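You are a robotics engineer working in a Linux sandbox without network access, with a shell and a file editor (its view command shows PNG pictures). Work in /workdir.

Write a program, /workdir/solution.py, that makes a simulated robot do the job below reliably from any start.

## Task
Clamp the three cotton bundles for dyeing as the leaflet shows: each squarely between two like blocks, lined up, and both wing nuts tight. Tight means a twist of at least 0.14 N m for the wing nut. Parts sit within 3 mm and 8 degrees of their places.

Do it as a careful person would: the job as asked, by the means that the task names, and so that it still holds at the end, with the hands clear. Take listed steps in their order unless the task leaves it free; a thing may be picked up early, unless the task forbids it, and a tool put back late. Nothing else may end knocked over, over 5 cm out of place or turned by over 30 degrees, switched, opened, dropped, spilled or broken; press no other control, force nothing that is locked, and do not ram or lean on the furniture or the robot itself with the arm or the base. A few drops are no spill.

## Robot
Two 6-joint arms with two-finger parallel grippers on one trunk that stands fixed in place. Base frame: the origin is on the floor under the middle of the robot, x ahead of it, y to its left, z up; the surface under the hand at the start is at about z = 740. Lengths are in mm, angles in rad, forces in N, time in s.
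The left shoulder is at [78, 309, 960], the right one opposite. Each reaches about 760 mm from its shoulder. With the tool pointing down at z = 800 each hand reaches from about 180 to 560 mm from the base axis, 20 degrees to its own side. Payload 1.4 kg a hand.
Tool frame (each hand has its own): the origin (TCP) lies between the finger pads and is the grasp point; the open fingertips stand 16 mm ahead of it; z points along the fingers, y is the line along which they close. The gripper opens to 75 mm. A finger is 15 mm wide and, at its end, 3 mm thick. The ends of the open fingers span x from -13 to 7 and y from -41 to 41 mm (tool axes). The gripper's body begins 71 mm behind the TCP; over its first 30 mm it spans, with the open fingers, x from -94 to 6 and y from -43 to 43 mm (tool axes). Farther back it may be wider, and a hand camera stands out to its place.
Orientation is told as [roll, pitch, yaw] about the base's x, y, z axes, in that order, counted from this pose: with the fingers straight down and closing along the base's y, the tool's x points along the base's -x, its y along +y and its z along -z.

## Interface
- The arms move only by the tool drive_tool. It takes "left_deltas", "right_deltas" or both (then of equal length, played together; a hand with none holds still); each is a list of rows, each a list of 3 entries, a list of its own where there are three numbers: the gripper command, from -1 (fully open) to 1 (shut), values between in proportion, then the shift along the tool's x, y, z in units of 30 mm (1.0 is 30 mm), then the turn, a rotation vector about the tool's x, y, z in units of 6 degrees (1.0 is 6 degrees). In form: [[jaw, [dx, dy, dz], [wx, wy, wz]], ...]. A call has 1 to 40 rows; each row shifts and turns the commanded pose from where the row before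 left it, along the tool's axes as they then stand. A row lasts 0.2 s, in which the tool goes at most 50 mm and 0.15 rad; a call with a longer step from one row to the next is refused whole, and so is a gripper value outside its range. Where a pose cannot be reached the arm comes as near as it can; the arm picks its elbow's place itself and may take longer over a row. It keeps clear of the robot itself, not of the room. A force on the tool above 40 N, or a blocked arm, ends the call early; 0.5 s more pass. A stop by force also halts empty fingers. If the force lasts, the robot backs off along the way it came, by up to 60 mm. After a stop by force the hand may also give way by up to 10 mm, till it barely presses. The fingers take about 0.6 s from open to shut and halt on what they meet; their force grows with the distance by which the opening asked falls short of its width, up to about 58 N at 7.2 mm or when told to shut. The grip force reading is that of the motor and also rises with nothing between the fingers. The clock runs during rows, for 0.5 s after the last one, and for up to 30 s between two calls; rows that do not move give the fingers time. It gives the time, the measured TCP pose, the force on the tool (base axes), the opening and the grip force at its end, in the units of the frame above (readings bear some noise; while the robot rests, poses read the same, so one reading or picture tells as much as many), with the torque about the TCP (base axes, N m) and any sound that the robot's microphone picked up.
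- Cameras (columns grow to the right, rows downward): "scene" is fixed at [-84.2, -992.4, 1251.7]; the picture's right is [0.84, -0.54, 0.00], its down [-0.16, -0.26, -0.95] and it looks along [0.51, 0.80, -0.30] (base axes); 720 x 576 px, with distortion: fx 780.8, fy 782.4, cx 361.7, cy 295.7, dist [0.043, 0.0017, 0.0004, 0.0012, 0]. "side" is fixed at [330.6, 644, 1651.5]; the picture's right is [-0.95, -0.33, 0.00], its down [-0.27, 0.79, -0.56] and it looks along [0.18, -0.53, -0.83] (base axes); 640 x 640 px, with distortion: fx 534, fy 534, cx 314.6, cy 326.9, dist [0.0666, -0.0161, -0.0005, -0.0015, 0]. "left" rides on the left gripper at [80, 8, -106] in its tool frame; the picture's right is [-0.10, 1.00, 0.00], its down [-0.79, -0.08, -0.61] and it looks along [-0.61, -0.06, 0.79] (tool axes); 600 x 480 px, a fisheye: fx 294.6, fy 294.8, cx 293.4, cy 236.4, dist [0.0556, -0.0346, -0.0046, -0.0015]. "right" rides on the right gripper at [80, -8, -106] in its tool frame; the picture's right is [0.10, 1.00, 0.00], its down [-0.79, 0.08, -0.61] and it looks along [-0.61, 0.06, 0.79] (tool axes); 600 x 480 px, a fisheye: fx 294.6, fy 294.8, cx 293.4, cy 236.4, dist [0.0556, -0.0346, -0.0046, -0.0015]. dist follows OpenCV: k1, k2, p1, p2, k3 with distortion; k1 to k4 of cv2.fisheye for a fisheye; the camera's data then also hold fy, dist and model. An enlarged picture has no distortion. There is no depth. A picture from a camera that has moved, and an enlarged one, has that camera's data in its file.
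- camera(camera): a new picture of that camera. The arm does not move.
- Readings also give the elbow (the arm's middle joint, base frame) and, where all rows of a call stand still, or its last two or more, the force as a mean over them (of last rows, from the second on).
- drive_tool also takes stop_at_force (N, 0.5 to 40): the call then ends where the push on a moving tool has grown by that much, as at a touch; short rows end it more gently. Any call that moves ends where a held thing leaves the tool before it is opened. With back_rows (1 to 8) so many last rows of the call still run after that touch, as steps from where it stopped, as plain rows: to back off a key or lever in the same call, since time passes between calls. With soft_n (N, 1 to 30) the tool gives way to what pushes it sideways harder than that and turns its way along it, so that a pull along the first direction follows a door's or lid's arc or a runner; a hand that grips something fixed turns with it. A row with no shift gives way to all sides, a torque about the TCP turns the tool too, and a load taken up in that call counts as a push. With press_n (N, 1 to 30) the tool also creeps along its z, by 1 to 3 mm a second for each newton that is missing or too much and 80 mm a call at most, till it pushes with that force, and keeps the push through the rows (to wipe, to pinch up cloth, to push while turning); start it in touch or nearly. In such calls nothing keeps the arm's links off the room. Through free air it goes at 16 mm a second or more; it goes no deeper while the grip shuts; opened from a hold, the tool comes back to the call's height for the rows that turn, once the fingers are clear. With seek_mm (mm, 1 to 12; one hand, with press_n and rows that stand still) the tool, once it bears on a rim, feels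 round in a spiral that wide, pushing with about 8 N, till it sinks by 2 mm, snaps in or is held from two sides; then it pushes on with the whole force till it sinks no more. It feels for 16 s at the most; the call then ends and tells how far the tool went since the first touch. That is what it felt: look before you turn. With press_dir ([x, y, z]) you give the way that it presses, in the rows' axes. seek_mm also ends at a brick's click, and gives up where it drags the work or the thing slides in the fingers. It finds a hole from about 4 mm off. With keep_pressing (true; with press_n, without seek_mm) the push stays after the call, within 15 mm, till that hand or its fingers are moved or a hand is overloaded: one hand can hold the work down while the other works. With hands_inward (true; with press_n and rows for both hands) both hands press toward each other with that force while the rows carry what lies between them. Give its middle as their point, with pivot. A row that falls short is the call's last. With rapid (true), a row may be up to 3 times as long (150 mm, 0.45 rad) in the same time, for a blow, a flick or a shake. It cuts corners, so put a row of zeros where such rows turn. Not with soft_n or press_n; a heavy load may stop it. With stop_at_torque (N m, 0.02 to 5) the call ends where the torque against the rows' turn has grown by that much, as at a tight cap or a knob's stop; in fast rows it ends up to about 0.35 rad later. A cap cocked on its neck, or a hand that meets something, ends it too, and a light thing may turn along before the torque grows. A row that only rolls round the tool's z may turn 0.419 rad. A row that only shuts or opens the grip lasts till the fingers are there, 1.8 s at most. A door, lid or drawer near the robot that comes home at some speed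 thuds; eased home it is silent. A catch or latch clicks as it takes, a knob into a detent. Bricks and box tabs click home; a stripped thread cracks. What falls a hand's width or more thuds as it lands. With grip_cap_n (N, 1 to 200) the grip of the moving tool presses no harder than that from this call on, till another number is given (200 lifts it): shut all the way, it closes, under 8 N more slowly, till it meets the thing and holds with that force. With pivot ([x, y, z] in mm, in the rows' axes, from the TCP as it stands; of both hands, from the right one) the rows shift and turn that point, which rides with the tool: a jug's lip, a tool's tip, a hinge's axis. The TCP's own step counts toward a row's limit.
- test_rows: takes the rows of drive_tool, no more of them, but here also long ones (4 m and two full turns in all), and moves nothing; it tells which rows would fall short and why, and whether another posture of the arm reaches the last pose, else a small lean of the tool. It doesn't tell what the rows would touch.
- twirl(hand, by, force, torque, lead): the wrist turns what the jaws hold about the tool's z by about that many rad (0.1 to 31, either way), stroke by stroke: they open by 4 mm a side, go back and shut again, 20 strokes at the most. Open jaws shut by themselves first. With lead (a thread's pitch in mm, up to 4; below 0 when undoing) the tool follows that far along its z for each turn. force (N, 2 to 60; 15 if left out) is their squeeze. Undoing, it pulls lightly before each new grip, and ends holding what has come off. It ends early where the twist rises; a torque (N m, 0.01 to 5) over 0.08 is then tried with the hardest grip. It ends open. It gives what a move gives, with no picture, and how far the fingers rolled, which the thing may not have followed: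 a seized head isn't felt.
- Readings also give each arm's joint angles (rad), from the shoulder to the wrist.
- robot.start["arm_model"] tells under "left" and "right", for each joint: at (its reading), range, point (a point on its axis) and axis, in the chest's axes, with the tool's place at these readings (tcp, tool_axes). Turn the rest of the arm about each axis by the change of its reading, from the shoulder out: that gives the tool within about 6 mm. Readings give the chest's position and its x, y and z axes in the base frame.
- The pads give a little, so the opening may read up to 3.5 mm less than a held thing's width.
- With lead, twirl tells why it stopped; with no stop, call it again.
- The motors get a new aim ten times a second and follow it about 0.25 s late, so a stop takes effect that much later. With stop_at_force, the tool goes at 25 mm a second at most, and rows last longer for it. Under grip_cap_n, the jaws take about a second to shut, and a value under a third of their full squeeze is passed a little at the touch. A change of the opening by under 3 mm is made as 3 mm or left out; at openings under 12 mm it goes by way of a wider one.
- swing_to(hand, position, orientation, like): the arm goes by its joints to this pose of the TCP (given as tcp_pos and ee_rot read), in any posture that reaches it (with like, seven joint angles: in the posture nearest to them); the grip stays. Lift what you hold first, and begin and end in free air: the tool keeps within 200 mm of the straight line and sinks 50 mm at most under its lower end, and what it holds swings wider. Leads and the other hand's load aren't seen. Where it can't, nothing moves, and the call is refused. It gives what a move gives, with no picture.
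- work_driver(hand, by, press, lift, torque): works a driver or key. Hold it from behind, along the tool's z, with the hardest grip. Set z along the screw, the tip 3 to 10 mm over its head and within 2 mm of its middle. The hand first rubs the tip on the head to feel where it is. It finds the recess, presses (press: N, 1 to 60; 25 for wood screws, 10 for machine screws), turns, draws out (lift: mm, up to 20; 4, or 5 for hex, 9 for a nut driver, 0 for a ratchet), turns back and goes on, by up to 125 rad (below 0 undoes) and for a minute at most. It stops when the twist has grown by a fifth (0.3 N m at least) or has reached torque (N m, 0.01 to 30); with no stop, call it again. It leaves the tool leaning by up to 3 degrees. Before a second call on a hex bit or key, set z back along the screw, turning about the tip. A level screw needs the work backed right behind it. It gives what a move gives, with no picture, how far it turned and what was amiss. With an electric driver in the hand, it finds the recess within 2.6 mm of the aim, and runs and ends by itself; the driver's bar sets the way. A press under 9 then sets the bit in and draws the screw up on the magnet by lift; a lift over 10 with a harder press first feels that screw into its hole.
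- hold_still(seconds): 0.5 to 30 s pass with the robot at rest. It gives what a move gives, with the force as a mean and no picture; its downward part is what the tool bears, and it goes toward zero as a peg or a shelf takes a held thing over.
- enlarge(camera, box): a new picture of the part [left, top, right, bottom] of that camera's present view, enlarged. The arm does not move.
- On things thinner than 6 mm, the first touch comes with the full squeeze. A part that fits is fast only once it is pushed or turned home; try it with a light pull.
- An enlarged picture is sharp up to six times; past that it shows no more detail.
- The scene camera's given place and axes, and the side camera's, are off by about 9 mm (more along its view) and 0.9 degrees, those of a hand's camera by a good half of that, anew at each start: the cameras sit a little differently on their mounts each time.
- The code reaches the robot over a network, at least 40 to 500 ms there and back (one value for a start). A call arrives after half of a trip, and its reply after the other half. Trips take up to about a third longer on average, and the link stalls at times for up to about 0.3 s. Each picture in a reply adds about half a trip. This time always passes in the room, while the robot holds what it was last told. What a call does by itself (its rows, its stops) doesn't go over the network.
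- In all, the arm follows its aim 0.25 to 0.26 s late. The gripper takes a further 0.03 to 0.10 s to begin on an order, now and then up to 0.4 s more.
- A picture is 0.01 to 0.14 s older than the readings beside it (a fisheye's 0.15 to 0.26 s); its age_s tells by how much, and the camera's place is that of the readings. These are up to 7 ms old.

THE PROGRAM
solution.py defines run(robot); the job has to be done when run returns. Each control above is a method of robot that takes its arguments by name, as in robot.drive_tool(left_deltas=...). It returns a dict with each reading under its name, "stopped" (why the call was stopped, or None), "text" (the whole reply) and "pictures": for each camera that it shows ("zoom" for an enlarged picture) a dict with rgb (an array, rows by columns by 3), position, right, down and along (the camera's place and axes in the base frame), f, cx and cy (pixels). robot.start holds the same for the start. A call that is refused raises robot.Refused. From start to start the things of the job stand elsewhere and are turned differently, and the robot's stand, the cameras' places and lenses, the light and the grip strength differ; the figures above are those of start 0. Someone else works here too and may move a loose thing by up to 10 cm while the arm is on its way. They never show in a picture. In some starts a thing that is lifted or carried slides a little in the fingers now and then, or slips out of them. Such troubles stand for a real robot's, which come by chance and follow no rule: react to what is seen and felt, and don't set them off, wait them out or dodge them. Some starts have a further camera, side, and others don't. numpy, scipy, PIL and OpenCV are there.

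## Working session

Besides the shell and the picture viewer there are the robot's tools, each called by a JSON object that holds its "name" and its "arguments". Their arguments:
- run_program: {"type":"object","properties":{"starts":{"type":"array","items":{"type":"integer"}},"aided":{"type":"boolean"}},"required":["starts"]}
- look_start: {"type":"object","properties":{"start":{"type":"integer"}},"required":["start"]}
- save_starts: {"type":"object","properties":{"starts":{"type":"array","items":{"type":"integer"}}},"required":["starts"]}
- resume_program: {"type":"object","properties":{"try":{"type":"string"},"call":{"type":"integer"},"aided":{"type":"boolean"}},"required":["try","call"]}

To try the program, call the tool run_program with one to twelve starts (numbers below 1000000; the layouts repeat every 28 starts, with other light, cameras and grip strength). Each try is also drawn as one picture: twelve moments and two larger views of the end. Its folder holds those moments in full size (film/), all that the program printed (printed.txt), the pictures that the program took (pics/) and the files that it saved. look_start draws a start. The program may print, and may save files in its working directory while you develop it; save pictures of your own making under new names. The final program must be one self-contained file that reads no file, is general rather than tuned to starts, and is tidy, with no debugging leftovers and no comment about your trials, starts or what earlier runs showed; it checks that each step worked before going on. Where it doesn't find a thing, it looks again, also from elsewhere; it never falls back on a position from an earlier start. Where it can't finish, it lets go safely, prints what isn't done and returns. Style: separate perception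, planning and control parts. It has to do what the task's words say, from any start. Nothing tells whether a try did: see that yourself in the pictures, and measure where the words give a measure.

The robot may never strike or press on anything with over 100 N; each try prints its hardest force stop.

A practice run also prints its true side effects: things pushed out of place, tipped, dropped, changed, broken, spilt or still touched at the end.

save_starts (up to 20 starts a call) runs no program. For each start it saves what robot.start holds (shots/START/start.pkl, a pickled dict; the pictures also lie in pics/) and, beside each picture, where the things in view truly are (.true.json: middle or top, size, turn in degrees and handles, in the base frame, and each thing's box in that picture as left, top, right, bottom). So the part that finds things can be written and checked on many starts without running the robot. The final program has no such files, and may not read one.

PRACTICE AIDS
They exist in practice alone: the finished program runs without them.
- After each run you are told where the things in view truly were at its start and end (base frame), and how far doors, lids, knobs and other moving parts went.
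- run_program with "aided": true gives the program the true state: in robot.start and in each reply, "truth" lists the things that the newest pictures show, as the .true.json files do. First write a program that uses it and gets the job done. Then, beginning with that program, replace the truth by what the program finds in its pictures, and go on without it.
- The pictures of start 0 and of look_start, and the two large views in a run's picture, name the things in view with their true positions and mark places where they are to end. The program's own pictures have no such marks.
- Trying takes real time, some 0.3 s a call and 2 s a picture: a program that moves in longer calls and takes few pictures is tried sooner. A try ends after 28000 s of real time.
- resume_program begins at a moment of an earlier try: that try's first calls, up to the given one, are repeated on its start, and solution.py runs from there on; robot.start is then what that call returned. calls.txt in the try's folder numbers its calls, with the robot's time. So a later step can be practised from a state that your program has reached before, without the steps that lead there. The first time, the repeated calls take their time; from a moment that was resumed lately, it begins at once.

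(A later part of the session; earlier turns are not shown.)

```bash
cd /workdir; sed -n 1,300p dev/p7_job.py
```

```text
# ======================================================================================
# The job
# ======================================================================================

# Poses for looking over the table: azimuth to the arm's own side, radius, height, pitch.
LOOKOUTS = [(-22, 340, 930, 15), (-22, 460, 910, 15), (15, 400, 930, 15), (-45, 400, 900, 15),
            (0, 270, 900, 8), (35, 330, 900, 15), (0, 500, 880, 22)]
TRIES = 10
JUST_SET = spread(1.5, 1.5, 2.5, 2.5)
JOGGED = spread(0.7, 0.1, 0.05, 0.3)
STACKED = spread(1.5, 0.25, 0.3, 2.5)
SEATED = spread(0.35, 0.2, 0.2, 0.2)
DRAGGED = spread(4, 0.1, 0.05, 1.8)
FIRST_TURNS = [(60 * DEG, 0.5), (50 * DEG, 3), (70 * DEG, 1)]      # angle, and how far the nut is pressed on
MOST_STROKES = 30
ARM_STIFFNESS = 4.6                      # N to a millimetre of bending that the readings do not show
TIGHT, AMPLY_TIGHT = 0.14, 0.26          # N m


class Unfinished(Exception):
    """The job cannot be brought to its end."""


@dataclass
class Slot:
    """A place on the base, and the part that has been brought there."""
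    label: str
    shape: Shape
    place: np.ndarray
    tolerance: float = 2.0               # how far off the part may lie; it widens with each attempt
    lead: float = 0.0                    # how far beyond the place it is laid, as seen from the arm
    part: Part = None
    brought: list = field(default_factory=list)      # the part of each attempt
    tight: bool = False

    @property
    def is_pocket(self):
        return self.place[2, 3] < BOARD_TOP


def leaflet_slots():
    """The places in the order in which the leaflet fills them."""
    def blocks(label, z, **limits):
        return [Slot(f'{label} {shape.name} block', shape, shift(*POCKETS[shape.name], z), **limits)
                for shape in BLOCKS]

    bundles = [Slot(f'bundle on the {name} block', BUNDLE, shift(x, 0, POCKET_FLOOR + 16), tolerance=1.15)
               for name, (x, _) in POCKETS.items()]
    bar = Slot('bar', BAR, shift(z=POCKET_FLOOR + 52))
    nuts = [Slot(f'wing nut by the {name} blocks', NUT, shift(x, 0, BAR_TOP))
            for name, x in zip(('round', 'triangle'), STUDS)]
    # The bar may carry the upper blocks along by the play of its holes, toward the arm that turns the nuts.
    upper = blocks('upper', POCKET_FLOOR + 36, tolerance=0.9, lead=0.7)
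    return blocks('lower', POCKET_FLOOR) + bundles + upper + [bar] + nuts


class Job:
    def __init__(self, robot):
        self.scene = Scene(robot)
        self.base = self.scene.base
        self.planner = Planner(self.scene)
        self.hands = {arm: Hand(robot, self.planner, arm) for arm in self.scene.arms}
        self.slots = leaflet_slots()
        self.taken_from = None

    def hand_for(self, arm):
        """This arm's hand, once the other one is out of its way."""
        for other, hand in self.hands.items():
            if other is not arm and not hand.parked():
                hand.park()
        return self.hands[arm]

    # ---------------------------------------------------------------- looking

    def look_from(self, arm, azimuth, radius, z, pitch):
        hand = self.hand_for(arm)
        azimuth *= DEG * arm.side
        hand.set_opening(WIDEST_OPENING)
        hand.travel(tool_pose(arm.point(azimuth, radius, z), azimuth, pitch * DEG))
        if not arm.calibrated:
            self.scene.calibrate_camera(arm)
        self.scene.scan(arm)

    def search(self):
        """Look from one place after another until every part is found."""
        for lookout, arm in itertools.product(LOOKOUTS, self.scene.arms):
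            if not self.scene.missing():
                return
            self.look_from(arm, *lookout)

    def survey(self):
        for arm in self.scene.arms:
            self.scene.calibrate_camera(arm)
            self.scene.scan(arm)
        for arm, lookout in itertools.product(self.scene.arms, LOOKOUTS[:3]):
            self.look_from(arm, *lookout)
        self.search()
        for arm in self.scene.arms:
            arm.errors.loosen(0.2 * ARM_ERRORS)
        return True

    def inspect(self, arm, part):
        """Measure a part that the hand stands over."""
        (part if part.holder is None else self.base).local.loosen(NUDGED)
        seen = part in self.scene.scan(arm)
        if part.found and (part.holder is not None or part.shape is NUT):
            seen = self.scene.measure_closely(arm, part)
        if not seen and part.holder is self.base:
            self.hands[arm].rise(LOOK_HEIGHT)
            seen = self.scene.measure_afresh(arm, part)
        if not seen:
            part.put(None, part.pose, ON_TABLE)
            part.found = False
            raise Trouble(f'the {part.shape.name} is not where it was')

    def check_hold(self, arm, part):
        """Measure how the part sits in the fingers."""
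        if not self.scene.measure_in_hand(arm, part):
            raise Trouble(f'the {part.shape.name} is not seen in the hand')

    # ---------------------------------------------------------------- taking and setting down

    def stand_over(self, hand, part, grasp):
        """Bring the tool by sight to above a pose that is given in the part's frame; gives that pose."""
        planned = part.pose
        tool = planned @ grasp
        for _ in range(3):
            hand.travel(shift(z=LOOK_HEIGHT) @ tool)
            self.inspect(hand.arm, part)
            aimed, tool = tool, part.shape.turned_like(part.pose, planned) @ grasp
            change = twist_between(aimed, tool)
            if length(change[:3]) > 30 or length(change[3:]) > 0.3:
                break
            if length(change[:3]) < 2.5:
                return tool
        raise Trouble(f'the {part.shape.name} has moved')

    def take(self, part, move):
        hand, grip = self.hand_for(move.arm), GRIPS[part.shape.name]
        self.planner.failed_grasps.append(part.pose @ move.grasp)
        hand.set_opening(grip.opening)
        tool = self.stand_over(hand, part, move.grasp)
        if self.planner.clearance(gripper_shape(grip.opening), tool, part) < 0.5:
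            raise Trouble(f'no room to take the {part.shape.name}')
        hand.drive([tool], speed=SLOW)
        if abs(hand.close(grip.force) - grip.width + 1) > 5:
            raise Trouble(f'the fingers missed the {part.shape.name}')
        self.planner.failed_grasps.pop()
        if part.holder is None:
            self.taken_from = flat_on_table(part.pose)
        part.put(hand.arm, part.pose, spread(1.5, 0.5, 1.5, 2))
        if part.shape is BAR:
            part.local.reset(squared_in_jaws(part.local.value), 0.6 * part.play())
        hand.rise(LOOK_HEIGHT)

    def let_go(self, hand, part, holder):
        part.put(holder, part.pose, JUST_SET)
        hand.open(GRIPS[part.shape.name].release)
        hand.rise(LOOK_HEIGHT)

    def set_down(self, part, goal):
        """Set a held part on the table."""
        hand = self.hands[part.holder]
        goal = self.planner.best_turn(hand.arm, part, goal, inverse(part.local.value))[1]
        hand.travel(shift(z=LOOK_HEIGHT) @ goal @ inverse(part.local.value))
        self.scene.scan(hand.arm)
        if not self.scene.measure_in_hand(hand.arm, part) and not hand.feels(part):
            raise Trouble(f'the {part.shape.name} has slipped out of the hand')
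        hand.touch_down(goal @ inverse(part.local.value))
        self.let_go(hand, part, None)
        part.put(None, flat_on_table(part.pose), NUDGED)

    def draw_in(self, part, arm, tools):
        """Set the shut fingers on the part or behind it, and draw it along."""
        hand, planned = self.hand_for(arm), part.position
        hand.set_opening(GRIPS[part.shape.name].opening)
        self.stand_over(hand, part, inverse(part.pose) @ tools[0])
        tools = [shift(*part.position - planned) @ tool for tool in tools]
        hand.close(20)
        tips = apply(tools[0], SHUT_TIPS)
        draw = hand.hook if tips[:, 2].min() < part.position[2] + 2 * HOOK_HEIGHT else hand.drag
        step = apply(draw(tools), SHUT_TIPS).mean(0) - tips.mean(0)
        part.put(None, shift(*step[:2]) @ part.pose, spread(8, 0.3, 0.3, 10))
        hand.rise(LOOK_HEIGHT)
        hand.open(WIDEST_OPENING)
        self.inspect(arm, part)

    def bring(self, part, receiver, final_goal=None, kept_free=()):
        """Bring a part to where the receiving arm can take it, or a step nearer to that."""
        if move := self.planner.relay(part, receiver, final_goal, kept_free):
            self.take(part, move)
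            self.set_down(part, move.goal)
        elif way := self.planner.drag(part, receiver):
            self.draw_in(part, *way)
        else:
            raise Trouble(f'no way to move the {part.shape.name}')

    # ---------------------------------------------------------------- the base

    def slide_base(self, path):
        move = self.planner.stud_grasp(path)
        if move is None:
            raise Trouble('no stud is within reach')
        hand = self.hand_for(move.arm)
        hand.set_opening(40)
        hand.drive([self.stand_over(hand, self.base, move.grasp)], speed=SLOW)
        if not 2 < hand.close(STUD_GRIP.force) < 9:
            raise Trouble('the fingers missed the stud')
        hand.drive([place @ move.grasp for place in path], speed=SLOW)
        self.base.put(None, path[-1], spread(8, 0.3, 0.3, 8))
        hand.open(40)
        hand.rise(LOOK_HEIGHT + 20)
        self.inspect(hand.arm, self.base)

    def position_base(self, leeway=0):
        """One step toward having the base where an arm reaches all of it; tells whether it is there."""
        if not self.base.found:
            raise Trouble('the base is not found')
        if self.planner.stretch(self.planner.builder(self.base.pose), self.base.pose)[0] <= leeway:
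            return True
        path, in_way = self.planner.base_move()
        if in_way:
            self.bring(in_way[0], self.planner.builder(path[-1]), kept_free=[(BASE, place) for place in path])
        elif path:
            self.slide_base(path)
        return path is None

    # ---------------------------------------------------------------- stacking

    def sight(self, arm, part):
        """Measure both the held part and the base."""
        self.base.local.loosen(JOGGED)
        part.local.loosen(0.3 * IN_FINGERS)
        if part.shape is NUT:
            self.scene.measure_clamp(arm)
            return self.scene.measure_stud(arm, part)
        seen = any(other is self.base or other.settled for other in self.scene.scan(arm))
        self.check_hold(arm, part)
        return seen

    def line_up(self, hand, part, place, within, rounds=5):
        """Bring the held part by sight to a place in the base's frame."""
        for _ in range(rounds):
            hand.travel(self.base.pose @ place @ inverse(part.local.value))
            if not self.sight(hand.arm, part) and within > 2:
                self.base.found = False
                raise Trouble('the base is not where it was')
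            miss = twist_between(self.base.pose @ place, part.pose)
            log('  line_up', _fmt(miss))
            if length(miss[:2]) < within and 20 * abs(miss[5]) < within:
                return

    def aim(self, slot):
        """Where in the base's frame the slot's part is to be laid."""
        azimuth = self.planner.builder(self.base.pose).polar(self.base.position)[0]
        return shift(*slot.lead * heading(azimuth - yaw_of(self.base.pose))) @ slot.place

    def insert(self, part, slot):
        hand = self.hands[part.holder]
        goal = self.planner.best_turn(hand.arm, part, self.base.pose @ self.aim(slot), inverse(part.local.value))[1]
        place = inverse(self.base.pose) @ goal
        self.line_up(hand, part, shift(z=35) @ place, 6)
        if slot.is_pocket:
            self.line_up(hand, part, shift(z=10) @ place, 0.5)
            hand.drive([self.base.pose @ shift(z=-0.5) @ place @ inverse(part.local.value)], speed=CREEP)
        else:
            self.line_up(hand, part, shift(z=16) @ place, 2)
            self.line_up(hand, part, shift(z=1.5) @ place, 0.6 * slot.tolerance, rounds=8)
        log('  down', _fmt(twist_between(self.base.pose @ place, part.pose)))
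        self.let_go(hand, part, self.base)
        if not slot.is_pocket:
            part.local.reset(level_pose(*part.local.value[:2, 3], place[2, 3], yaw_of(part.local.value)), STACKED)
        self.inspect(hand.arm, part)

    def watch(self, hand, stands, bar):
        """Measure the bar and the base from each stand; gives where its holes are from the studs' tips."""
        self.base.local.loosen(0.5 * JOGGED)
        bar.local.loosen(0.3 * bar.play())
        if isinstance(bar.holder, Arm):
            bar.holder.drift.loosen(0.5 * DRIFT)
        seen = False
        for stand in sorted(stands, key=lambda stand: length((stand - hand.arm.pose)[:3, 3])):
            if length((stand - hand.arm.pose)[:3, 3]) > 15:
                hand.travel(stand)
            seen |= self.scene.measure_ends(hand.arm, bar)
        if not seen:
            raise Trouble('the bar is not seen over the base')
        holes = apply(inverse(self.base.pose) @ bar.pose, [(x, 0, 0) for x in STUDS])
        misses = holes[np.argsort(holes[:, 0])] - [(x, 0, STUD_TOP) for x in STUDS]
        log('  watch', misses[0], misses[1], _err(self, bar)[-45:])
        return misses

    def fit_bar(self, bar, slot):
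        hand = self.hands[bar.holder]
        goal = self.planner.best_turn(hand.arm, bar, self.base.pose @ slot.place, inverse(bar.local.value))[1]
        turned = pose((inverse(self.base.pose) @ goal)[:3, :3])

        def over_studs(first, second):
```

```bash
cd /workdir; sed -n 300,560p dev/p7_job.py
```

```text
        def over_studs(first, second):
            """The tool's pose at which the holes are so high over the studs' tips."""
            lean = shift(z=STUD_TOP + (first + second) / 2) @ turn(y=(first - second) / (STUDS[1] - STUDS[0]))
            return self.base.pose @ lean @ turned @ inverse(bar.local.value)

        def engage(end, *heights):
            hand.drive([over_studs(*heights)], speed=CREEP)
            for width in (3.0, 4.5, None):
                if watch()[end, 2] < -2.8:
                    return True
                if width:
                    hand.stir(over_studs(*heights), width)
            return False

        hand.travel(over_studs(22, 28))
        watcher = next(other for other in self.hands.values() if other is not hand)
        watcher.set_opening(WIDEST_OPENING)
        stands = self.planner.watch_poses(watcher.arm, hand.arm, over_studs(8, 8))
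        watch = functools.partial(self.watch, watcher, stands, bar)
        for _ in range(4):
            watch()
            for _ in range(3):
                hand.travel(over_studs(4, 10))
                if np.abs((watch() - [(0, 0, 4), (0, 0, 10)]) * (1, 1, 0.5)).max() < 1.0:
                    break
            if engage(0, -5, 3) and engage(1, -7, -5):
                hand.drive([over_studs(-12, -12)], speed=CREEP)
                if watch()[:, 2].max() < -8:
                    break
            hand.rise(30, CREEP)
        else:
            raise Trouble('the bar does not go over the studs')
        hand.drive([over_studs(*[slot.place[2, 3] - STUD_TOP - 0.5] * 2)], speed=CREEP)
        self.let_go(hand, bar, self.base)
        watch()

    def sits(self, part, slot):
        if part.shape is NUT:
            return part.holder is self.base
        miss = twist_between(slot.shape.turned_like(self.aim(slot), part.local.value), part.local.value)
        log('  sits', slot.label, _fmt(miss))
        allowed = min(slot.tolerance + 0.2 * (len(slot.brought) - 1), 2.4)
        level = abs(miss[2]) < 2.5 and length(miss[3:5]) < 3.5 * DEG
        return level and length(miss[:2]) < allowed and abs(miss[5]) < 4 * DEG

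    def fill(self, slot):
        """One step toward having a part in the slot; tells whether it is there."""
        if not self.position_base(leeway=12 if slot.shape is not NUT else math.inf):
            return False
        if slot.brought and not slot.brought[-1].found:
            # It is not on the table, so it may lie in the slot, and nothing else must be laid there.
            slot.brought[-1].put(self.base, self.base.pose @ slot.place, 2 * JUST_SET)
            slot.brought[-1].found = True
        used = [other.part for other in self.slots if other is not slot]
        parts = [part for part in self.scene.standing(*used) if part.shape is slot.shape]
        parts = [part for part in parts if part.holder is self.base] or parts
        if not parts:
            raise Trouble(f'no {slot.shape.name} is found')
        goal = self.base.pose @ slot.place
        moves = [(self.planner.direct(part, goal), part) for part in parts]
        moves = [(move, part) for move, part in moves if move]
        if not moves:
            part = min(parts, key=lambda part: min(arm.polar(part.position)[1] for arm in self.scene.arms))
            self.bring(part, self.planner.builder(self.base.pose), goal)
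            return False
        move, part = min(moves, key=lambda option: option[0].cost)
        self.take(part, move)
        self.check_hold(move.arm, part)
        slot.brought.append(part)
        {BAR: self.fit_bar, NUT: self.start_nut}.get(part.shape, self.insert)(part, slot)
        if not self.sits(part, slot):
            return False
        slot.part, part.settled = part, part.shape is not NUT
        if slot.is_pocket or part.shape is BAR:
            part.local.reset(slot.shape.turned_like(slot.place, part.local.value), SEATED)
        return True

    # ---------------------------------------------------------------- the nuts

    def height_on_base(self, part):
        return apply(inverse(self.base.pose), part.position)[2]

    def is_on_stud(self, hand, nut):
        """Whether the pressed nut has sunk over the stud's tip, allowing for the give of the arm."""
        give = max(0.0, hand.reply[hand.arm.name + '_force'][2]) / ARM_STIFFNESS
        self.base.local.loosen(DRAGGED)
        self.sight(hand.arm, nut)
        log('  pressed', _abs(shift(z=-STUD_TOP) @ inverse(self.base.pose) @ nut.pose), 'give %.1f' % give)
        return self.height_on_base(nut) + give < STUD_TOP - 2

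    def start_nut(self, nut, slot):
        """Set the held nut on its stud and give it its first half turn."""
        hand, tip = self.hands[nut.holder], shift(slot.place[0, 3], 0, STUD_TOP)
        for _ in range(4):
            room = self.planner.stroke_room(hand.arm, self.base.pose @ tip @ inverse(nut.local.value))
            place = tip @ turn(z=2 * STROKE_END - room)
            self.line_up(hand, nut, shift(z=30) @ place, 6)
            self.line_up(hand, nut, shift(z=12) @ place, 0.6)
            with contextlib.suppress(Trouble):
                hand.drive([self.base.pose @ shift(z=-2.5) @ place @ inverse(nut.local.value)], speed=CREEP)
            turned = sum(hand.screw(nut.position, angle, advance)[0] for angle, advance in FIRST_TURNS)
            if self.is_on_stud(hand, nut):
                break
            # The nut stays pressed while it is turned back, so that one which is wedged cannot swing the clamp round.
            hand.screw(nut.position, -turned, 0)
            hand.rise(25, CREEP)
            self.base.local.loosen(2 * DRAGGED)
        else:
            raise Trouble('the nut does not go on the stud')
        on_base = inverse(self.base.pose) @ nut.pose
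        self.let_go(hand, nut, self.base)
        nut.local.reset(level_pose(tip[0, 3], 0, on_base[2, 3], yaw_of(on_base)), spread(0.2, 1.5, 0.5, 4))

    def follow_nut(self, arm, nut):
        """Measure a nut on its stud, and the clamp, which may have been dragged or turned."""
        nut.local.loosen(spread(0, 0.2, 0, 6))
        self.base.local.loosen(DRAGGED)
        if not self.scene.measure_stud(arm, nut):
            self.base.local.loosen(4 * DRAGGED)
            if not (self.scene.measure_clamp(arm) and self.scene.measure_stud(arm, nut)):
                raise Trouble('the nut is not seen on its stud')
        log('  nut', _abs(nut.local.value), 'base', _abs(self.base.pose))

    def grip_nut(self, hand, nut, grasp):
        """Open the fingers, turn them back round the nut, and grip it for a new stroke.

        Looking from both ends of the stroke tells how the hand's axis leans from the stud's.
        """
        arm, grip = hand.arm, GRIPS['nut']
        hand.open(grip.release)
        self.follow_nut(arm, nut)
        hand.drive(self.planner.sweep(arm, arm.pose, self.planner.stroke_start(arm, nut.pose, grasp)))
        self.follow_nut(arm, nut)
        hand.drive([NUT.turned_like(nut.pose, arm.pose @ inverse(grasp)) @ grasp], speed=CREEP)
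        if abs(hand.close(grip.force) - grip.width + 1) > 3:
            raise Trouble('the fingers missed the wings')

    def turn_nut(self, hand, nut, home, torques):
        """One stroke, in smaller steps the nearer the nut is to tight; tells whether it came tight.

        The loose clamp slips on the table at about 0.25 N m, so a nut that turns the clamp along is tight too.
        A hand that keeps pulling one way rocks the clamp till the stacks creep, so the stroke draws toward home.
        """
        clamp_yaw, step = yaw_of(self.base.pose), math.pi
        hub, aim = apply(inverse(hand.arm.pose), nut.position), nut.position[:2]
        homeward = unit(home - aim) * min(1.2 * length(home - aim), 3.0)
        while (room := self.planner.stroke_room(hand.arm, hand.arm.pose)) > 3 * DEG:
            bearing = torques[-1] - np.median(torques) > 0.07
            if self.height_on_base(nut) < BAR_TOP + 2 or step < math.pi:
                step = 3 * DEG if bearing else 12 * DEG
            angle, axis = min(step, room), apply(hand.arm.pose, hub)
            aim = aim + homeward * angle / math.pi
            advance = THREAD_PITCH * angle / (2 * math.pi) + 0.25 * bearing
            turned, torque = hand.screw(axis, angle, advance, aim - axis[:2])
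            if abs(hand.arm.opening - GRIPS['nut'].width) > 4:
                raise Trouble('the wings slipped out of the fingers')
            nut.local.value = nut.local.value @ level_pose(0, 0, -THREAD_PITCH * turned / (2 * math.pi), -turned)
            torques.append(torque)
            held_up = turned < angle - 4 * DEG
            if torque > 0.11 or held_up:
                self.follow_nut(hand.arm, nut)
                twist = torque - np.median(torques)
                log('  twist %.2f' % twist, 'along %.1f' % (wrap(clamp_yaw - yaw_of(self.base.pose)) / DEG))
                if self.height_on_base(nut) < BAR_TOP + 3 and (
                        twist > AMPLY_TIGHT or torque > TIGHT and wrap(clamp_yaw - yaw_of(self.base.pose)) > 2.5 * DEG):
                    return True
                if held_up and step < math.pi:
                    raise Trouble('the hand is held up')
                step = min(step, 12 * DEG) if held_up else step
        return False

    def tighten(self, slot):
        """Screw the nut down stroke by stroke until it is tight."""
        nut, move = slot.part, self.planner.turning(slot.part)
        if move is None:
            raise Trouble('the nut is out of reach')
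        hand, torques = self.hand_for(move.arm), [0.03]
        hand.set_opening(GRIPS['nut'].release)
        hand.travel(shift(z=30) @ self.planner.stroke_start(hand.arm, nut.pose, move.grasp))
        self.follow_nut(hand.arm, nut)
        home = nut.position[:2]
        for _ in range(MOST_STROKES):
            self.grip_nut(hand, nut, move.grasp)
            if self.turn_nut(hand, nut, home, torques):
                hand.open(GRIPS['nut'].release)
                hand.rise(LOOK_HEIGHT)
                slot.tight = True
                return True
        raise Trouble('the nut does not come tight')

    # ---------------------------------------------------------------- the whole

    def empty_hands(self):
        """Put back what the hands hold, and note what they have lost."""
        for arm, hand in self.hands.items():
            for part in self.scene.parts:
                if part.holder is arm and hand.feels(part):
                    self.set_down(part, self.taken_from)
                elif part.holder is arm:
                    part.put(None, flat_on_table(part.pose), ON_TABLE)
                    part.found = False
            if hand.jaw > 0.99:
                hand.open(min(WIDEST_OPENING, arm.opening + 14))

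    def recover(self, afresh):
        """Empty the hands, and find what is missing, or else everything afresh."""
        self.empty_hands()
        if afresh:
            self.scene.forget()
        for arm, hand in self.hands.items():
            if arm.pose[2, 3] < TABLE_Z + 130 and self.scene.missing():
                hand.rise(TABLE_Z + 140 - arm.pose[2, 3], FAST)
                self.scene.scan(arm)
        self.search()

    def persist(self, step, *arguments):
        """Repeat a step until it tells that it is done."""
        trouble = None
        for count in range(TRIES):
            try:
                if trouble:
                    self.recover(afresh=count in (4, 7))
                trouble = None
                if step(*arguments):
                    return
            except Trouble as error:
                trouble = error
        raise Unfinished(trouble or 'a step did not work out')

    def stand_back(self):
        with contextlib.suppress(Trouble):
            self.empty_hands()
        for hand in self.hands.values():
            with contextlib.suppress(Trouble):
                hand.park()

    def run(self):
        try:
            self.persist(self.survey)
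            self.persist(self.position_base)
            for slot in self.slots:
                self.persist(self.fill, slot)
            for slot in self.slots[-2:]:
                self.persist(self.tighten, slot)
        except Unfinished as reason:
            print(f'Stopped: {reason}.')
        self.stand_back()
        undone = [f'the {slot.label} is not in place' for slot in self.slots if slot.part is None]
        undone += [f'the {slot.label} is not tight' for slot in self.slots[-2:] if not slot.tight]
        if undone:
            print('Not done: ' + '; '.join(undone) + '.')
        else:
            print('The three bundles are clamped and both wing nuts are tight.')


def run(robot):
    Job(robot).run()
```

```bash
cd /workdir; cat dev/t_plan.py; cat dev/tail.py; cat dev/build.py
```

```text
from lib import *
from layouts import truth,start
import time
class R: pass
def make(s):
    r=R(); r.start=start(s); sc=Scene(r); T=truth(s); P=[]
    for t in T:
        n=t['name']; k=[k for k in('round','square','triangle','bundle','bar','base','nut') if k in n]
        if not k: continue
        p=[p for p in sc.parts if p.shape.name==k[0] and not p.found][0]; p.put(None,true_pose(t),NUDGED); p.found=True
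    for a in sc.arms: a.errors.value[3]=float(os.environ.get('W',0))*DEG
    for a in sc.arms:
        v=View(r.start['pictures'][a.name]); v.arm=a; sc._note_table(v)
    pts=np.vstack([apply(p.pose,p.shape.corners)[:,:2] for p in sc.parts if p.found])
    o=np.vstack([sc.table_outline,pts]); lo,hi=o.min(0),o.max(0); sc.table_depth=pts[:,0].max()+25
    sc.table_outline=np.float32([(lo[0]+8,lo[1]),(850,lo[1]),(850,max(hi[1],lo[1]+1100)),(lo[0]+8,max(hi[1],lo[1]+1100))])
    return sc,[t for t in T if 'leaflet' in t['name']]
def bring(pl,p,a,out,kept=(),goal=None):
    t0=time.time(); m=pl.relay(p,a,goal,kept)
    if m:
        if p.shape is BAR: out.append('bar>%s%s%d'%(m.arm.name[0],m.goal[:2,3].astype(int),yaw_of(m.goal)/DEG)+'(%.0fs)'%(time.time()-t0))
        p.put(None,m.goal,NUDGED); return True
    d=pl.drag(p,a)
    if d:
        arm,tools=d; step=(apply(tools[-1],(0,0,16))-apply(tools[0],(0,0,16)))*(1,1,0)
        out.append('HOOK' if apply(tools[0],(0,0,16))[2]<748 else 'press'); out.append('%s~%s%s tilt%d roll%d(%.0fs)'%(p.shape.name,arm.name[0],step[:2].astype(int),tilt_of(tools[0])/DEG,arm.joints(tools[0])[5]/DEG,time.time()-t0))
        p.put(None,shift(*step)@p.pose,NUDGED); return True
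    out.append('STUCK '+p.shape.name+'(%.0fs)'%(time.time()-t0)); return False
def play(sc,out):
    pl=Planner(sc); b=sc.base
    a=pl.builder(b.pose); st=pl.stretch(a,b.pose)[0]; out+=['stretch',int(st)]
    if st>0:
        path,way=pl.base_move()
        if path is None: out+=['NO BASE MOVE']; return
        for p in way: bring(pl,p,pl.builder(path[-1]),out,[(BASE,q) for q in path])
        m=pl.stud_grasp(path); out+=['->',(path[-1]-b.pose)[:2,3].astype(int),int(wrap(yaw_of(path[-1])-yaw_of(b.pose))/DEG),[p.shape.name for p in way],m.arm.name if m else 'NO STUD']
        b.put(None,path[-1],NUDGED); a=pl.builder(b.pose)
    out+=[a.name,'|']; rel=0
    for sl in leaflet_slots():
        for n in range(5):
            ps=[p for p in sc.standing() if p.shape is sl.shape and p.holder is None]
            ms=[(m,p) for p in ps for m in [pl.direct(p,b.pose@sl.place)] if m]
            if ms: p=min(ms,key=lambda o:o[0].cost)[1]; break
            p=min(ps,key=lambda p:min(x.polar(p.position)[1] for x in sc.arms)); rel+=1
            if not bring(pl,p,a,out,(),b.pose@sl.place): break
        else: out.append('LOOP '+sl.label)
        p.put(b,b.pose@sl.place,NUDGED)
    out.append('moves %d'%rel)
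if __name__=='__main__':
  for s in map(int,sys.argv[1:]) if sys.argv[1:] else range(28):
    t0=time.time(); sc,lf=make(s); out=[s]; play(sc,out)
    print(*out,'%.0fs'%(time.time()-t0),flush=True)


# ---------------------------------------------------------------- development only
import pickle as _pickle, time as _time, traceback as _tb
np.set_printoptions(precision=1, suppress=True, linewidth=200)
_LOG = open('log.txt', 'w'); _FITS = []; _TRUTHS = []; _ST = dict(call=0, truth=None, t=0)
def log(*a): print('[%d %.0fs]' % (_ST['call'], _ST['t']), *a, file=_LOG, flush=True)
def _fmt(t): return '(%.1f %.1f %.1f|%.1f %.1f %.1f)' % (*t[:3], *(t[3:] / DEG))
def _abs(p): return '(%.1f %.1f %.1f yaw %.1f tilt %.1f)' % (*p[:3, 3], yaw_of(p) / DEG, tilt_of(p) / DEG)
class _Proxy:
    def __init__(s, robot): s._r = robot; s.start = robot.start; s.Refused = robot.Refused
    def __getattr__(s, name):
        def call(**k):
            _ST['call'] += 1
            try: r = getattr(s._r, name)(**k)
            except Exception as e: log('REFUSED', name, e); raise
            if r.get('truth'): _ST['truth'] = r['truth']
            if 'time' in r: _ST['t'] = r['time']
            if name not in ('camera', 'enlarge'):
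                h = 'left' if 'left_deltas' in k or k.get('hand') == 'left' else 'right'
                o = {a: b for a, b in k.items() if 'deltas' not in a}
                log(name, h, len(k.get(h + '_deltas', [])), o or '', r.get(h + '_tcp_pos'), 'F', r.get(h + '_mean force') or r.get(h + '_force'), 'T', r.get(h + '_wrist_torque'), 'w', r.get(h + '_grip_width'), r.get(h + '_gripper_force'), 'J', ' '.join('%.2f' % x for x in r.get(h + '_joint angles') or r.get(h + '_joint_angles') or []), r['stopped'] or '',
                    *[l for l in r['text'].split('\n') if (':' not in l[:26] and 'joints allow' not in l) or 'sound' in l.lower() or 'heard' in l.lower()][:3])
            return r
        return call
def _true(part):
    T = _ST['truth']
    if not T: return None
    if isinstance(T, dict): T = T['things']
    c = [t for t in T if part.shape.name in t['name'].split()]
    if not c: return None
    t = min(c, key=lambda t: length(np.array(t['centre']) - part.position - (0, 0, part.shape.height / 2)))
    z = t['foot_top_z'][0] if not t.get('tilt') or part.shape is BASE else t['centre'][2] - part.shape.height / 2
    return level_pose(*(np.array(t['centre']) - 6.25 * ('triangle' in t['name']) * heading((t['yaw'] + 90) * DEG))[:2], z, t['yaw'] * DEG), t.get('tilt', 0)
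def _err(job, part):
    t = _true(part)
    if t is None: return ''
    d = part.position - t[0][:3, 3]; out = 'err %s %.1f' % (d, wrap(yaw_of(part.pose) - yaw_of(t[0]), part.shape.symmetry) / DEG)
    b = _true(job.base)
    if b is not None and part is not job.base and part.holder is not None:
        a = inverse(job.base.pose) @ part.pose; c = inverse(b[0]) @ t[0]
        out = 'onbase est %s true %s %s' % (_abs(a), _abs(c), t[1])
    return out
_match = match
def match(view, shape, expected, doubt):
    fit = _match(view, shape, expected, doubt)
    nm = lambda s: s.name if s.name != 'finger' else round(np.abs(s.corners[:, 1]).min() * 2)
    _FITS.append(dict(call=getattr(view, 'call', 0), shape=nm(shape), expected=expected, doubt=doubt, screens=[(nm(s), p, m) for s, p, m in view.screens], place=fit.place, support=fit.support, shown=fit.shown))
    return fit
def _wrap(cls, name, after):
    f = getattr(cls, name)
    def g(self, *a, **k):
        r = f(self, *a, **k); after(self, r, *a); return r
    setattr(cls, name, g)
_wrap(Scene, '_view', lambda s, v, *a: setattr(v, 'call', _ST['call']))
def _m(tag):
    def after(s, ok, view, part, *a):
        f = _FITS[-1]
        log(' ', tag, '#%d' % (len(_FITS) - 1), part.shape.name, s.parts.index(part), 'OK' if ok else 'FAIL', 'sup %.2f shown %.2f d %.0f' % (f['support'], f['shown'], length(f['place'][:3, 3])), _fmt(twist_between(f['expected'], f['place'])), _err(s, part) if ok else '')
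    return after
_wrap(Scene, 'measure', _m('measure')); _wrap(Scene, '_adopt', _m('adopt'))
_wrap(Scene, 'calibrate_camera', lambda s, ok, arm: log('calibrate', arm.calibrated, '%.2f' % max(f['support'] for f in _FITS[-7:]), _fmt(twist_between(np.eye(4), arm.mount.value))))
def _state(job):
    s = job.scene; H = [None, s.base] + s.arms
    return dict(cov=s.estimate.covariance.copy(), values=[u.value for u in s.estimate.unknowns], parts=[(H.index(p.holder), p.found) for p in s.parts], table=s.table_outline, depth=s.table_depth,
                arms=[(a.read, a.lens, a.opening, job.hands[a].jaw) for a in s.arms], slots=[s.parts.index(x.part) if x.part else None for x in getattr(job, 'slots', [])],
                lenses={a.name: {k: v for k, v in job.scene.robot.start['pictures'][a.name].items() if k != 'rgb'} for a in s.arms}, call=_ST['call'])
def _restore(job, st):
    s = job.scene; H = [None, s.base] + s.arms
    s.estimate.covariance[:] = st['cov']; s.table_outline = st['table']; s.table_depth = st.get('depth', 660)
    for u, v in zip(s.estimate.unknowns, st['values']): u.value = v
    for p, (h, f) in zip(s.parts, st['parts']): p.holder, p.found = H[h], f
    for a, (r, l, o, j) in zip(s.arms, st['arms']): a.read, a.lens, a.opening, job.hands[a].jaw = r, l, o, j
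    for x, i in zip(getattr(job, 'slots', []), st['slots']):
        x.part = None if i is None else s.parts[i]
        if x.part:
            x.part.settled = x.shape is not NUT
            if x.is_pocket: x.part.local.reset(x.shape.turned_like(x.place, x.part.local.value), SEATED)
def checkpoint(job, tag):
    _pickle.dump(_state(job), open('state_%04d.pkl' % _ST['call'], 'wb')); log('CHECKPOINT', tag)
def report(job):
    for a in job.scene.arms: log(a.name, 'errors', a.errors.value[:12] / DEG, a.errors.value[12:])
    for i, p in enumerate(job.scene.parts): log(i, p.shape.name, _abs(p.pose) if p.found else 'MISSING')
def _trace(name):
    if not hasattr(Job, name): return
    f = getattr(Job, name)
    def g(self, *a, **k):
        d = lambda x: '%s%d' % (x.shape.name, self.scene.parts.index(x)) if isinstance(x, Part) else getattr(x, 'label', None) or (x.arm.name if hasattr(x, 'arm') else '')
        if name in ('fit_bar', 'start_nut', 'tighten'): verdict(self, self.scene.robot, False)
        if name in CHECKPOINTS: checkpoint(self, name + ' ' + ' '.join(map(d, a)))
        else: log('>', name, *map(d, a))
        try: return f(self, *a, **k)
        except Trouble as e: log('TROUBLE in', name, e); raise
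    setattr(Job, name, g)
CHECKPOINTS = ['fill', 'slide_base', 'tighten', 'draw_in']
for _n in CHECKPOINTS + ['survey', 'take', 'set_down', 'recover', 'bring', 'insert', 'start_nut', 'fit_bar']: _trace(_n)
def verdict(job, px, show=True):
    """True errors of the parts on the base, from the practice aid."""
    if not _ST['truth']: return
    T = px.camera(camera='scene').get('truth'); T = T['things'] if isinstance(T, dict) else T
    b = [t for t in T if 'base' in t['name'].split()][0]; B = level_pose(*b['centre'][:2], TABLE_Z, b['yaw'] * DEG)
    e = job.base.pose; dy = wrap(yaw_of(e) - yaw_of(B), math.pi)
    def centroid(t):
        c = np.array(t['centre'], float)
        return c - 6.25 * heading((t['yaw'] + 90) * DEG) if 'triangle' in t['name'] else c
    B = level_pose(*b['centre'][:2], TABLE_Z, yaw_of(e) - dy); out = []
    for s in job.slots:
        c = [(t, apply(inverse(B), centroid(t)) - s.place[:3, 3] - (0, 0, s.shape.height / 2)) for t in T if s.shape.name in t['name'].split()]
        if not c or s.part is None: continue
        t, d = min(c, key=lambda o: length(o[1]))
        out.append('%s(%.0f %.0f|%.0f)' % (s.shape.name[:2], d[0], d[1], wrap(t['yaw'] * DEG - yaw_of(B), s.shape.symmetry) / DEG if s.shape is not NUT else t['centre'][2]))
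        if show: log('true', s.label, d, 'est', _fmt(twist_between(s.shape.turned_like(s.place, s.part.local.value), s.part.local.value)))
    log('VERDICT', *out); _TRUTHS.append((_ST['call'], T)); _pickle.dump(_TRUTHS, open('truths.pkl', 'wb'))
    if show: print(*out)
RESUME = None; MAIN = None
def run(robot):
    px = _Proxy(robot); t0 = _time.process_time()
    if RESUME:
        st = _pickle.loads(__import__('base64').b64decode(RESUME)); _ST['call'] = st['call']
        px.start = dict(robot.start, pictures={k: dict(v, rgb=np.zeros((480, 600, 3))) for k, v in st['lenses'].items()})
    job = Job(px)
    if RESUME: _restore(job, st)
    try: MAIN(job) if MAIN else job.run()
    except Exception: log(_tb.format_exc()); print(_tb.format_exc().strip().split("\n")[-1])
    report(job); checkpoint(job, 'end')
    try: verdict(job, px)
    except Exception: log(_tb.format_exc())
    _pickle.dump(_FITS, open('fits.pkl', 'wb'))
    print('calls', _ST['call'], 'sim', _ST['t'], 'cpu %.0f' % (_time.process_time() - t0), 'missing', [p.shape.name for p in job.scene.parts if not p.found])
"""build.py [final] [main=FILE] [resume=STATE.pkl]"""
import glob,sys,base64,os
d=os.path.dirname(os.path.abspath(__file__)); a=dict((x.split('=')+[1])[:2] for x in sys.argv[1:])
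s=''.join(open(f).read() for f in sorted(glob.glob(d+'/p[0-9]_*.py')))
import re
s=re.sub(r'\n{4,}','\n\n\n',s)
if 'final' in a:
    s=re.sub(r'(?m)^ +log\(.*\n','',s); assert not re.search(r'\b(_fmt|_abs|_err|log)\(',s.replace('math.log(',''))
if 'final' not in a:
    s+=open(d+'/tail.py').read()
    if 'resume' in a: s+='RESUME = %r\n'%base64.b64encode(open(a['resume'],'rb').read()).decode()
    if 'main' in a: s+=open(a['main']).read()+'\nMAIN = main\n'
compile(s,'solution.py','exec'); open(d+'/../solution.py','w').write(s); print(len(s.split('\n')),'lines')
```

```bash
cd /workdir; cat dev/p4_scene.py
```

```text
# ======================================================================================
# Perception: looking with the hands' cameras
# ======================================================================================

GOOD_SUPPORT = 0.5
FISHEYE_SIZE = np.array([600, 480])


def flat_on_table(place):
    return level_pose(*place[:2, 3], TABLE_Z, yaw_of(place))


class Scene:
    """All that is known of the arms, the table and the parts, and the ways to learn more."""

    def __init__(self, robot):
        self.robot = robot
        self.estimate = Estimate()
        self.arms = [Arm(name, self.estimate, robot.start) for name in ('left', 'right')]
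        kinds = BLOCKS * 2 + [BUNDLE] * 3 + [BAR, BASE] + [NUT] * 2
        self.parts = [Part(shape, self.estimate) for shape in kinds]
        self.base, self.bar = (self.parts[kinds.index(shape)] for shape in (BASE, BAR))
        self.table_outline = np.zeros((0, 2), np.float32)
        self.table_depth = 0.0

    def standing(self, *but):
        """The parts whose places are known and that no hand holds."""
        holders = (None, self.base) if self.base.found else (None,)
        return [part for part in self.parts if part.found and part.holder in holders and part not in but]

    def room_on_table(self, point):
        """How far a point lies inside the table's edge, and short of the leaflet that stands behind the parts."""
        inside = cv2.pointPolygonTest(self.table_outline, (float(point[0]), float(point[1])), True)
        return min(inside, self.table_depth - point[0])

    # ---------------------------------------------------------------- pictures

    def _view(self, arm, reply):
        view = View(next(iter(reply['pictures'].values())))
        view.arm = arm
        arm.note_pose(view.pose @ inverse(arm.lens))         # a joint may have crept since the last move
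        return view

    def wide_view(self, arm):
        return self._view(arm, self.robot.camera(camera=arm.name))

    def close_view(self, arm, points, border):
        """An enlarged picture that holds the points in the room, with so many pixels about them."""
        uv = arm.fisheye.pixels(apply(inverse(arm.pose @ arm.camera_in_tool().value), points))
        half = np.clip(np.ptp(uv, axis=0).max() / 2 + border, 50, 160)
        middle = np.clip((uv.min(0) + uv.max(0)) / 2, half, FISHEYE_SIZE - half)
        box = [int(side) for side in (*(middle - half), *(middle + half))]
        return self._view(arm, self.robot.enlarge(camera=arm.name, box=box))

    def _stage(self, view, part=None):
        """Give the view its present best pose, and as screens all that may hide the part."""
        tool = inverse(view.arm.camera_in_tool().value)
        view.pose = view.arm.pose @ inverse(tool)
        view.screens = [(finger_shape(round(view.arm.opening)), tool, 1.5), (PALM, tool, 2.0)]
        view.screens += [(gripper_shape(round(arm.opening)), inverse(view.pose) @ arm.pose, 3.0)
                         for arm in self.arms if arm is not view.arm]
        for other in self.parts:
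            if part is not None and other.found and other is not part:
                margin = 1.5 if other.position[2] > part.position[2] + 3 else -0.5
                if part is self.base and other.settled and other.local.value[2, 3] < BOARD_TOP:
                    margin = 4.0
                view.screens.append((other.shape, inverse(view.pose) @ other.pose, margin))

    def _in_camera(self, view, part):
        if part.holder is view.arm:
            return view.arm.camera_in_tool().inverse() @ part.local.uncertain()
        return (view.arm.uncertain() @ view.arm.camera_in_tool()).inverse() @ part.uncertain()

    # ---------------------------------------------------------------- measuring

    def calibrate_camera(self, arm):
        """Learn from the open fingers where the camera sits on the hand."""
        view = self._view(arm, self.robot.enlarge(camera=arm.name, box=[170, 120, 430, 380]))
        expected = arm.camera_in_tool().inverse()
        view.screens = [(PALM, expected.value, 8.0)]
        fingers, doubt = finger_shape(WIDEST_OPENING), self.estimate.doubt(expected)
        fit = max((match(view, fingers, shift(z=depth) @ expected.value, doubt)
                   for depth in (0, -5, 5, -10, 10, -15, 15)), key=lambda fit: fit.support)
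        arm.calibrated = fit.support > 0.7
        if arm.calibrated:
            self.estimate.absorb(expected, fit)

    def shown(self, view, part):
        """The share of the part's edges that the view should show."""
        self._stage(view, part)
        return project_edges(view, part.shape, inverse(view.pose) @ part.pose).shown

    def _fit(self, view, part, known=np.zeros((6, 6))):
        self._stage(view, part)
        expected = self._in_camera(view, part)
        doubt = np.linalg.inv(np.linalg.inv(self.estimate.doubt(expected)) + known)
        fit = match(view, part.shape, expected.value, doubt)
        if fit.shown < 0.12 and part.shape.radius < 60:
            fit.support = 0.0
        elif part.holder is not view.arm and colour_match(view, part.shape, fit.place) < 0.35:
            fit.support -= 0.22          # glare can wash a colour out, so very clear edges still count
        return fit

    def measure(self, view, part):
        """Look for the part about where it is thought to be, and learn from it if it is there."""
        fit = self._fit(view, part)
        if fit.support < GOOD_SUPPORT:
            return False
        if self.estimate.weigh(self._in_camera(view, part), fit)[2] > 4.5:
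            moved = self.base if part.settled else part
            moved.local.loosen(2 * moved.play())
            fit = max(self._fit(view, part), fit, key=lambda fit: fit.support)
        self.estimate.absorb(self._in_camera(view, part), fit)
        return True

    def _adopt(self, view, part, place):
        """Give the part the place of a patch, if its shape fits there."""
        before, fits, guesses = part.pose, [], [place]
        laden = any(other.holder is part for other in self.parts)
        if part is self.base:
            guesses.append(place @ turn(z=math.pi))
        if laden:
            guesses = [max(guesses, key=lambda guess: guess[:3, 0] @ before[:3, 0])]
        for guess in guesses:
            part.put(None, guess, ON_TABLE)
            sight = unit(apply(inverse(guess), view.pose[:3, 3]))
            known = np.diag([0, 0, 0, 0, 0, (3 * DEG) ** -2 if part.shape.radius > 60 else 0.0])
            known[:3, :3] = (np.eye(3) - np.outer(sight, sight)) / 4 ** 2
            fits.append(self._fit(view, part, known))
        fit = max(fits, key=lambda fit: fit.support)
        if fit.support < (0.6 if part.shape in (BASE, NUT) else 0.75) or fit.shown < (0.4 if laden else 0.7):
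            part.put(None, before, ON_TABLE)
            return False
        part.put(None, flat_on_table(view.pose @ fit.place), ON_TABLE)
        self.estimate.absorb(self._in_camera(view, part), fit)
        part.found = True
        self.table_depth = max(self.table_depth, apply(part.pose, part.shape.corners)[:, 0].max() + 25)
        return True

    def _taken(self, view, point):
        """Whether a known part stands at this point of the table or hides it."""
        for other in self.standing() + [part for part in self.parts if isinstance(part.holder, Arm)]:
            back = inverse(other.pose)
            if other.shape.hides(apply(back, view.pose[:3, 3]), apply(back, [point + (0, 0, 10)]), 7.0)[0]:
                return True
        return False

    def missing(self, *shapes):
        return [part for part in self.parts if not part.found and (part.shape in shapes or not shapes)]

    def _guesses(self, view, shape):
        """Places in the room at which the view may show a missing part of this shape."""
        if self.missing(shape):
            self._stage(view)
            yield from list(patches(view, shape))[:6]
        if self.missing(shape) and shape is not NUT:
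            self._stage(view, self.missing(shape)[0])
            yield from best_cover(view, shape)

    def discover(self, view):
        """Search a wide view for the parts whose places are not known."""
        for shape in BLOCKS + [BUNDLE, BASE, BAR, NUT]:
            for place in self._guesses(view, shape):
                self._stage(view)
                point = place[:3, 3]
                clear = view.shows(apply(inverse(view.pose), [point]))[0] and not self._taken(view, point)
                if self.missing(shape) and clear and length(point - view.pose[:3, 3]) < 560:
                    part = min(self.missing(shape), key=lambda part: length(part.position - point))
                    closer = self.close_view(view.arm, [point + (0, 0, 10)], 50) if shape is NUT else view
                    self._adopt(closer, part, place)

    def _note_table(self, view):
        self._stage(view)
        mask = cv2.erode((view.share('table') > 0.7).astype(np.uint8), np.ones((7, 7)))
        _, labels, stats, _ = cv2.connectedComponentsWithStats(mask)
        large = np.isin(labels, np.flatnonzero(stats[1:, cv2.CC_STAT_AREA] > 3000) + 1)
        ground = view.on_level(np.argwhere(large)[::7, ::-1], TABLE_Z)
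        ground = ground[np.linalg.norm(ground - view.pose[:3, 3], axis=1) < 410, :2].astype(np.float32)
        if len(ground):
            self.table_outline = cv2.convexHull(np.vstack([self.table_outline, ground]))[:, 0]

    def measure_closely(self, arm, part):
        """Measure the part, and the settled ones under it, in one enlarged picture."""
        under = [other for other in self.standing(part)
                 if other.settled and length((other.position - part.position)[:2]) < 20]
        view = self.close_view(arm, np.vstack([apply(each.pose, each.shape.corners) for each in [part] + under]), 14)
        for other in under:
            if self.shown(view, other) > 0.2:
                self.measure(view, other)
        return self.measure(view, part)

    def measure_afresh(self, arm, part):
        """Measure the part in a wide view, with more doubt of where it lies on its holder."""
        part.local.loosen(2 * part.play())
        return self.measure(self.wide_view(arm), part)

    def measure_in_hand(self, arm, part):
        return self.measure_closely(arm, part) or self.measure_afresh(arm, part)

    def measure_ends(self, arm, bar):
        """Measure the base and the bar over it, in an enlarged picture of each end; tells whether the bar was seen."""
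        box = np.array([(x, y, z) for x in (-30, 30) for y, z in ((-36, 0), (36, 0), (0, 130))])
        eye, seen = apply(arm.pose, arm.lens[:3, 3]), False
        for x in sorted(STUDS, key=lambda x: length(apply(self.base.pose, (x, 0, 0)) - eye)):
            view = self.close_view(arm, apply(self.base.pose, box + (x, 0, 0)), 6)
            view.depth_error = 0.02
            self.measure(view, self.base)
            seen |= self.measure(view, bar)
        return seen

    def measure_clamp(self, arm):
        """Measure the base and the bar on it in a wide view."""
        view = self.wide_view(arm)
        return any([self.measure(view, part) for part in (self.bar, self.base)])

    def measure_stud(self, arm, nut):
        """Measure a nut, and the bar and the stud under it, in one enlarged picture."""
        x = math.copysign(STUDS[1], apply(inverse(self.base.pose), nut.position)[0])
        about = apply(self.base.pose, [(x + a, b, BAR_TOP) for a in (-22, 22) for b in (-22, 22)])
        view = self.close_view(arm, np.vstack([about, apply(nut.pose, NUT.corners)]), 4)
        bar_seen, _, nut_seen = (self.measure(view, part) for part in (self.bar, self.base, nut))
        return bar_seen and nut_seen

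    def _soundest_first(self, view, parts):
        """The parts in the order in which to measure them.

        While the camera's pose is in doubt, a part that has been moved, or whose twin is taken for it,
        would mislead the estimate; so those go first that lie off their places as most others do.
        """
        if all(np.trace(self.estimate.doubt(self._in_camera(view, part))[:3, :3]) > 7 ** 2 for part in parts):
            fits = {part: self._fit(view, part) for part in parts}
            offsets = {part: unit(fit.place[:3, 3]) - unit(self._in_camera(view, part).value[:3, 3])
                       for part, fit in fits.items() if fit.support > GOOD_SUPPORT}
            common = np.median([np.zeros(3), *offsets.values()], axis=0)
            return sorted(parts, key=lambda part: length(offsets.get(part, 1.0) - common))
        return sorted(parts, key=lambda part: length(part.position - view.arm.pose[:3, 3]) - part.shape.radius)

    def scan(self, arm):
        """Take a wide view: follow up the standing parts, note which are gone, find missing ones.

        Gives the parts that were seen.
        """
        def distance(part):
            return length(part.position - view.pose[:3, 3])

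        view = self.wide_view(arm)
        shown = {part: self.shown(view, part) for part in self.standing() if part.holder is None or part.settled}
        in_view = [part for part in shown if shown[part] > (0.12 if part is self.base else 0.3)
                   and distance(part) < (260 if part.shape is NUT else 480)]
        seen = []
        for part in self._soundest_first(view, in_view):
            if self.measure(view, part):
                seen.append(part)
            elif shown[part] > 0.75 and distance(part) < 380 and part.shape is not NUT and not part.settled:
                part.found = False
        unknown = self.missing()
        self.discover(view)
        seen += [part for part in unknown if part.found]
        if len(seen) > 1:
            self._note_table(view)
        return seen

    def forget(self):
        """Doubt what has been learnt of the arms, and where things stand on the table."""
        for arm in self.arms:
            arm.errors.loosen(0.5 * ARM_ERRORS)
        for part in self.standing():
            if part.holder is None and not any(other.holder is part for other in self.parts):
                part.put(None, part.pose, ON_TABLE)
                part.found = False
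        self.base.local.loosen(5 * NUDGED)
```

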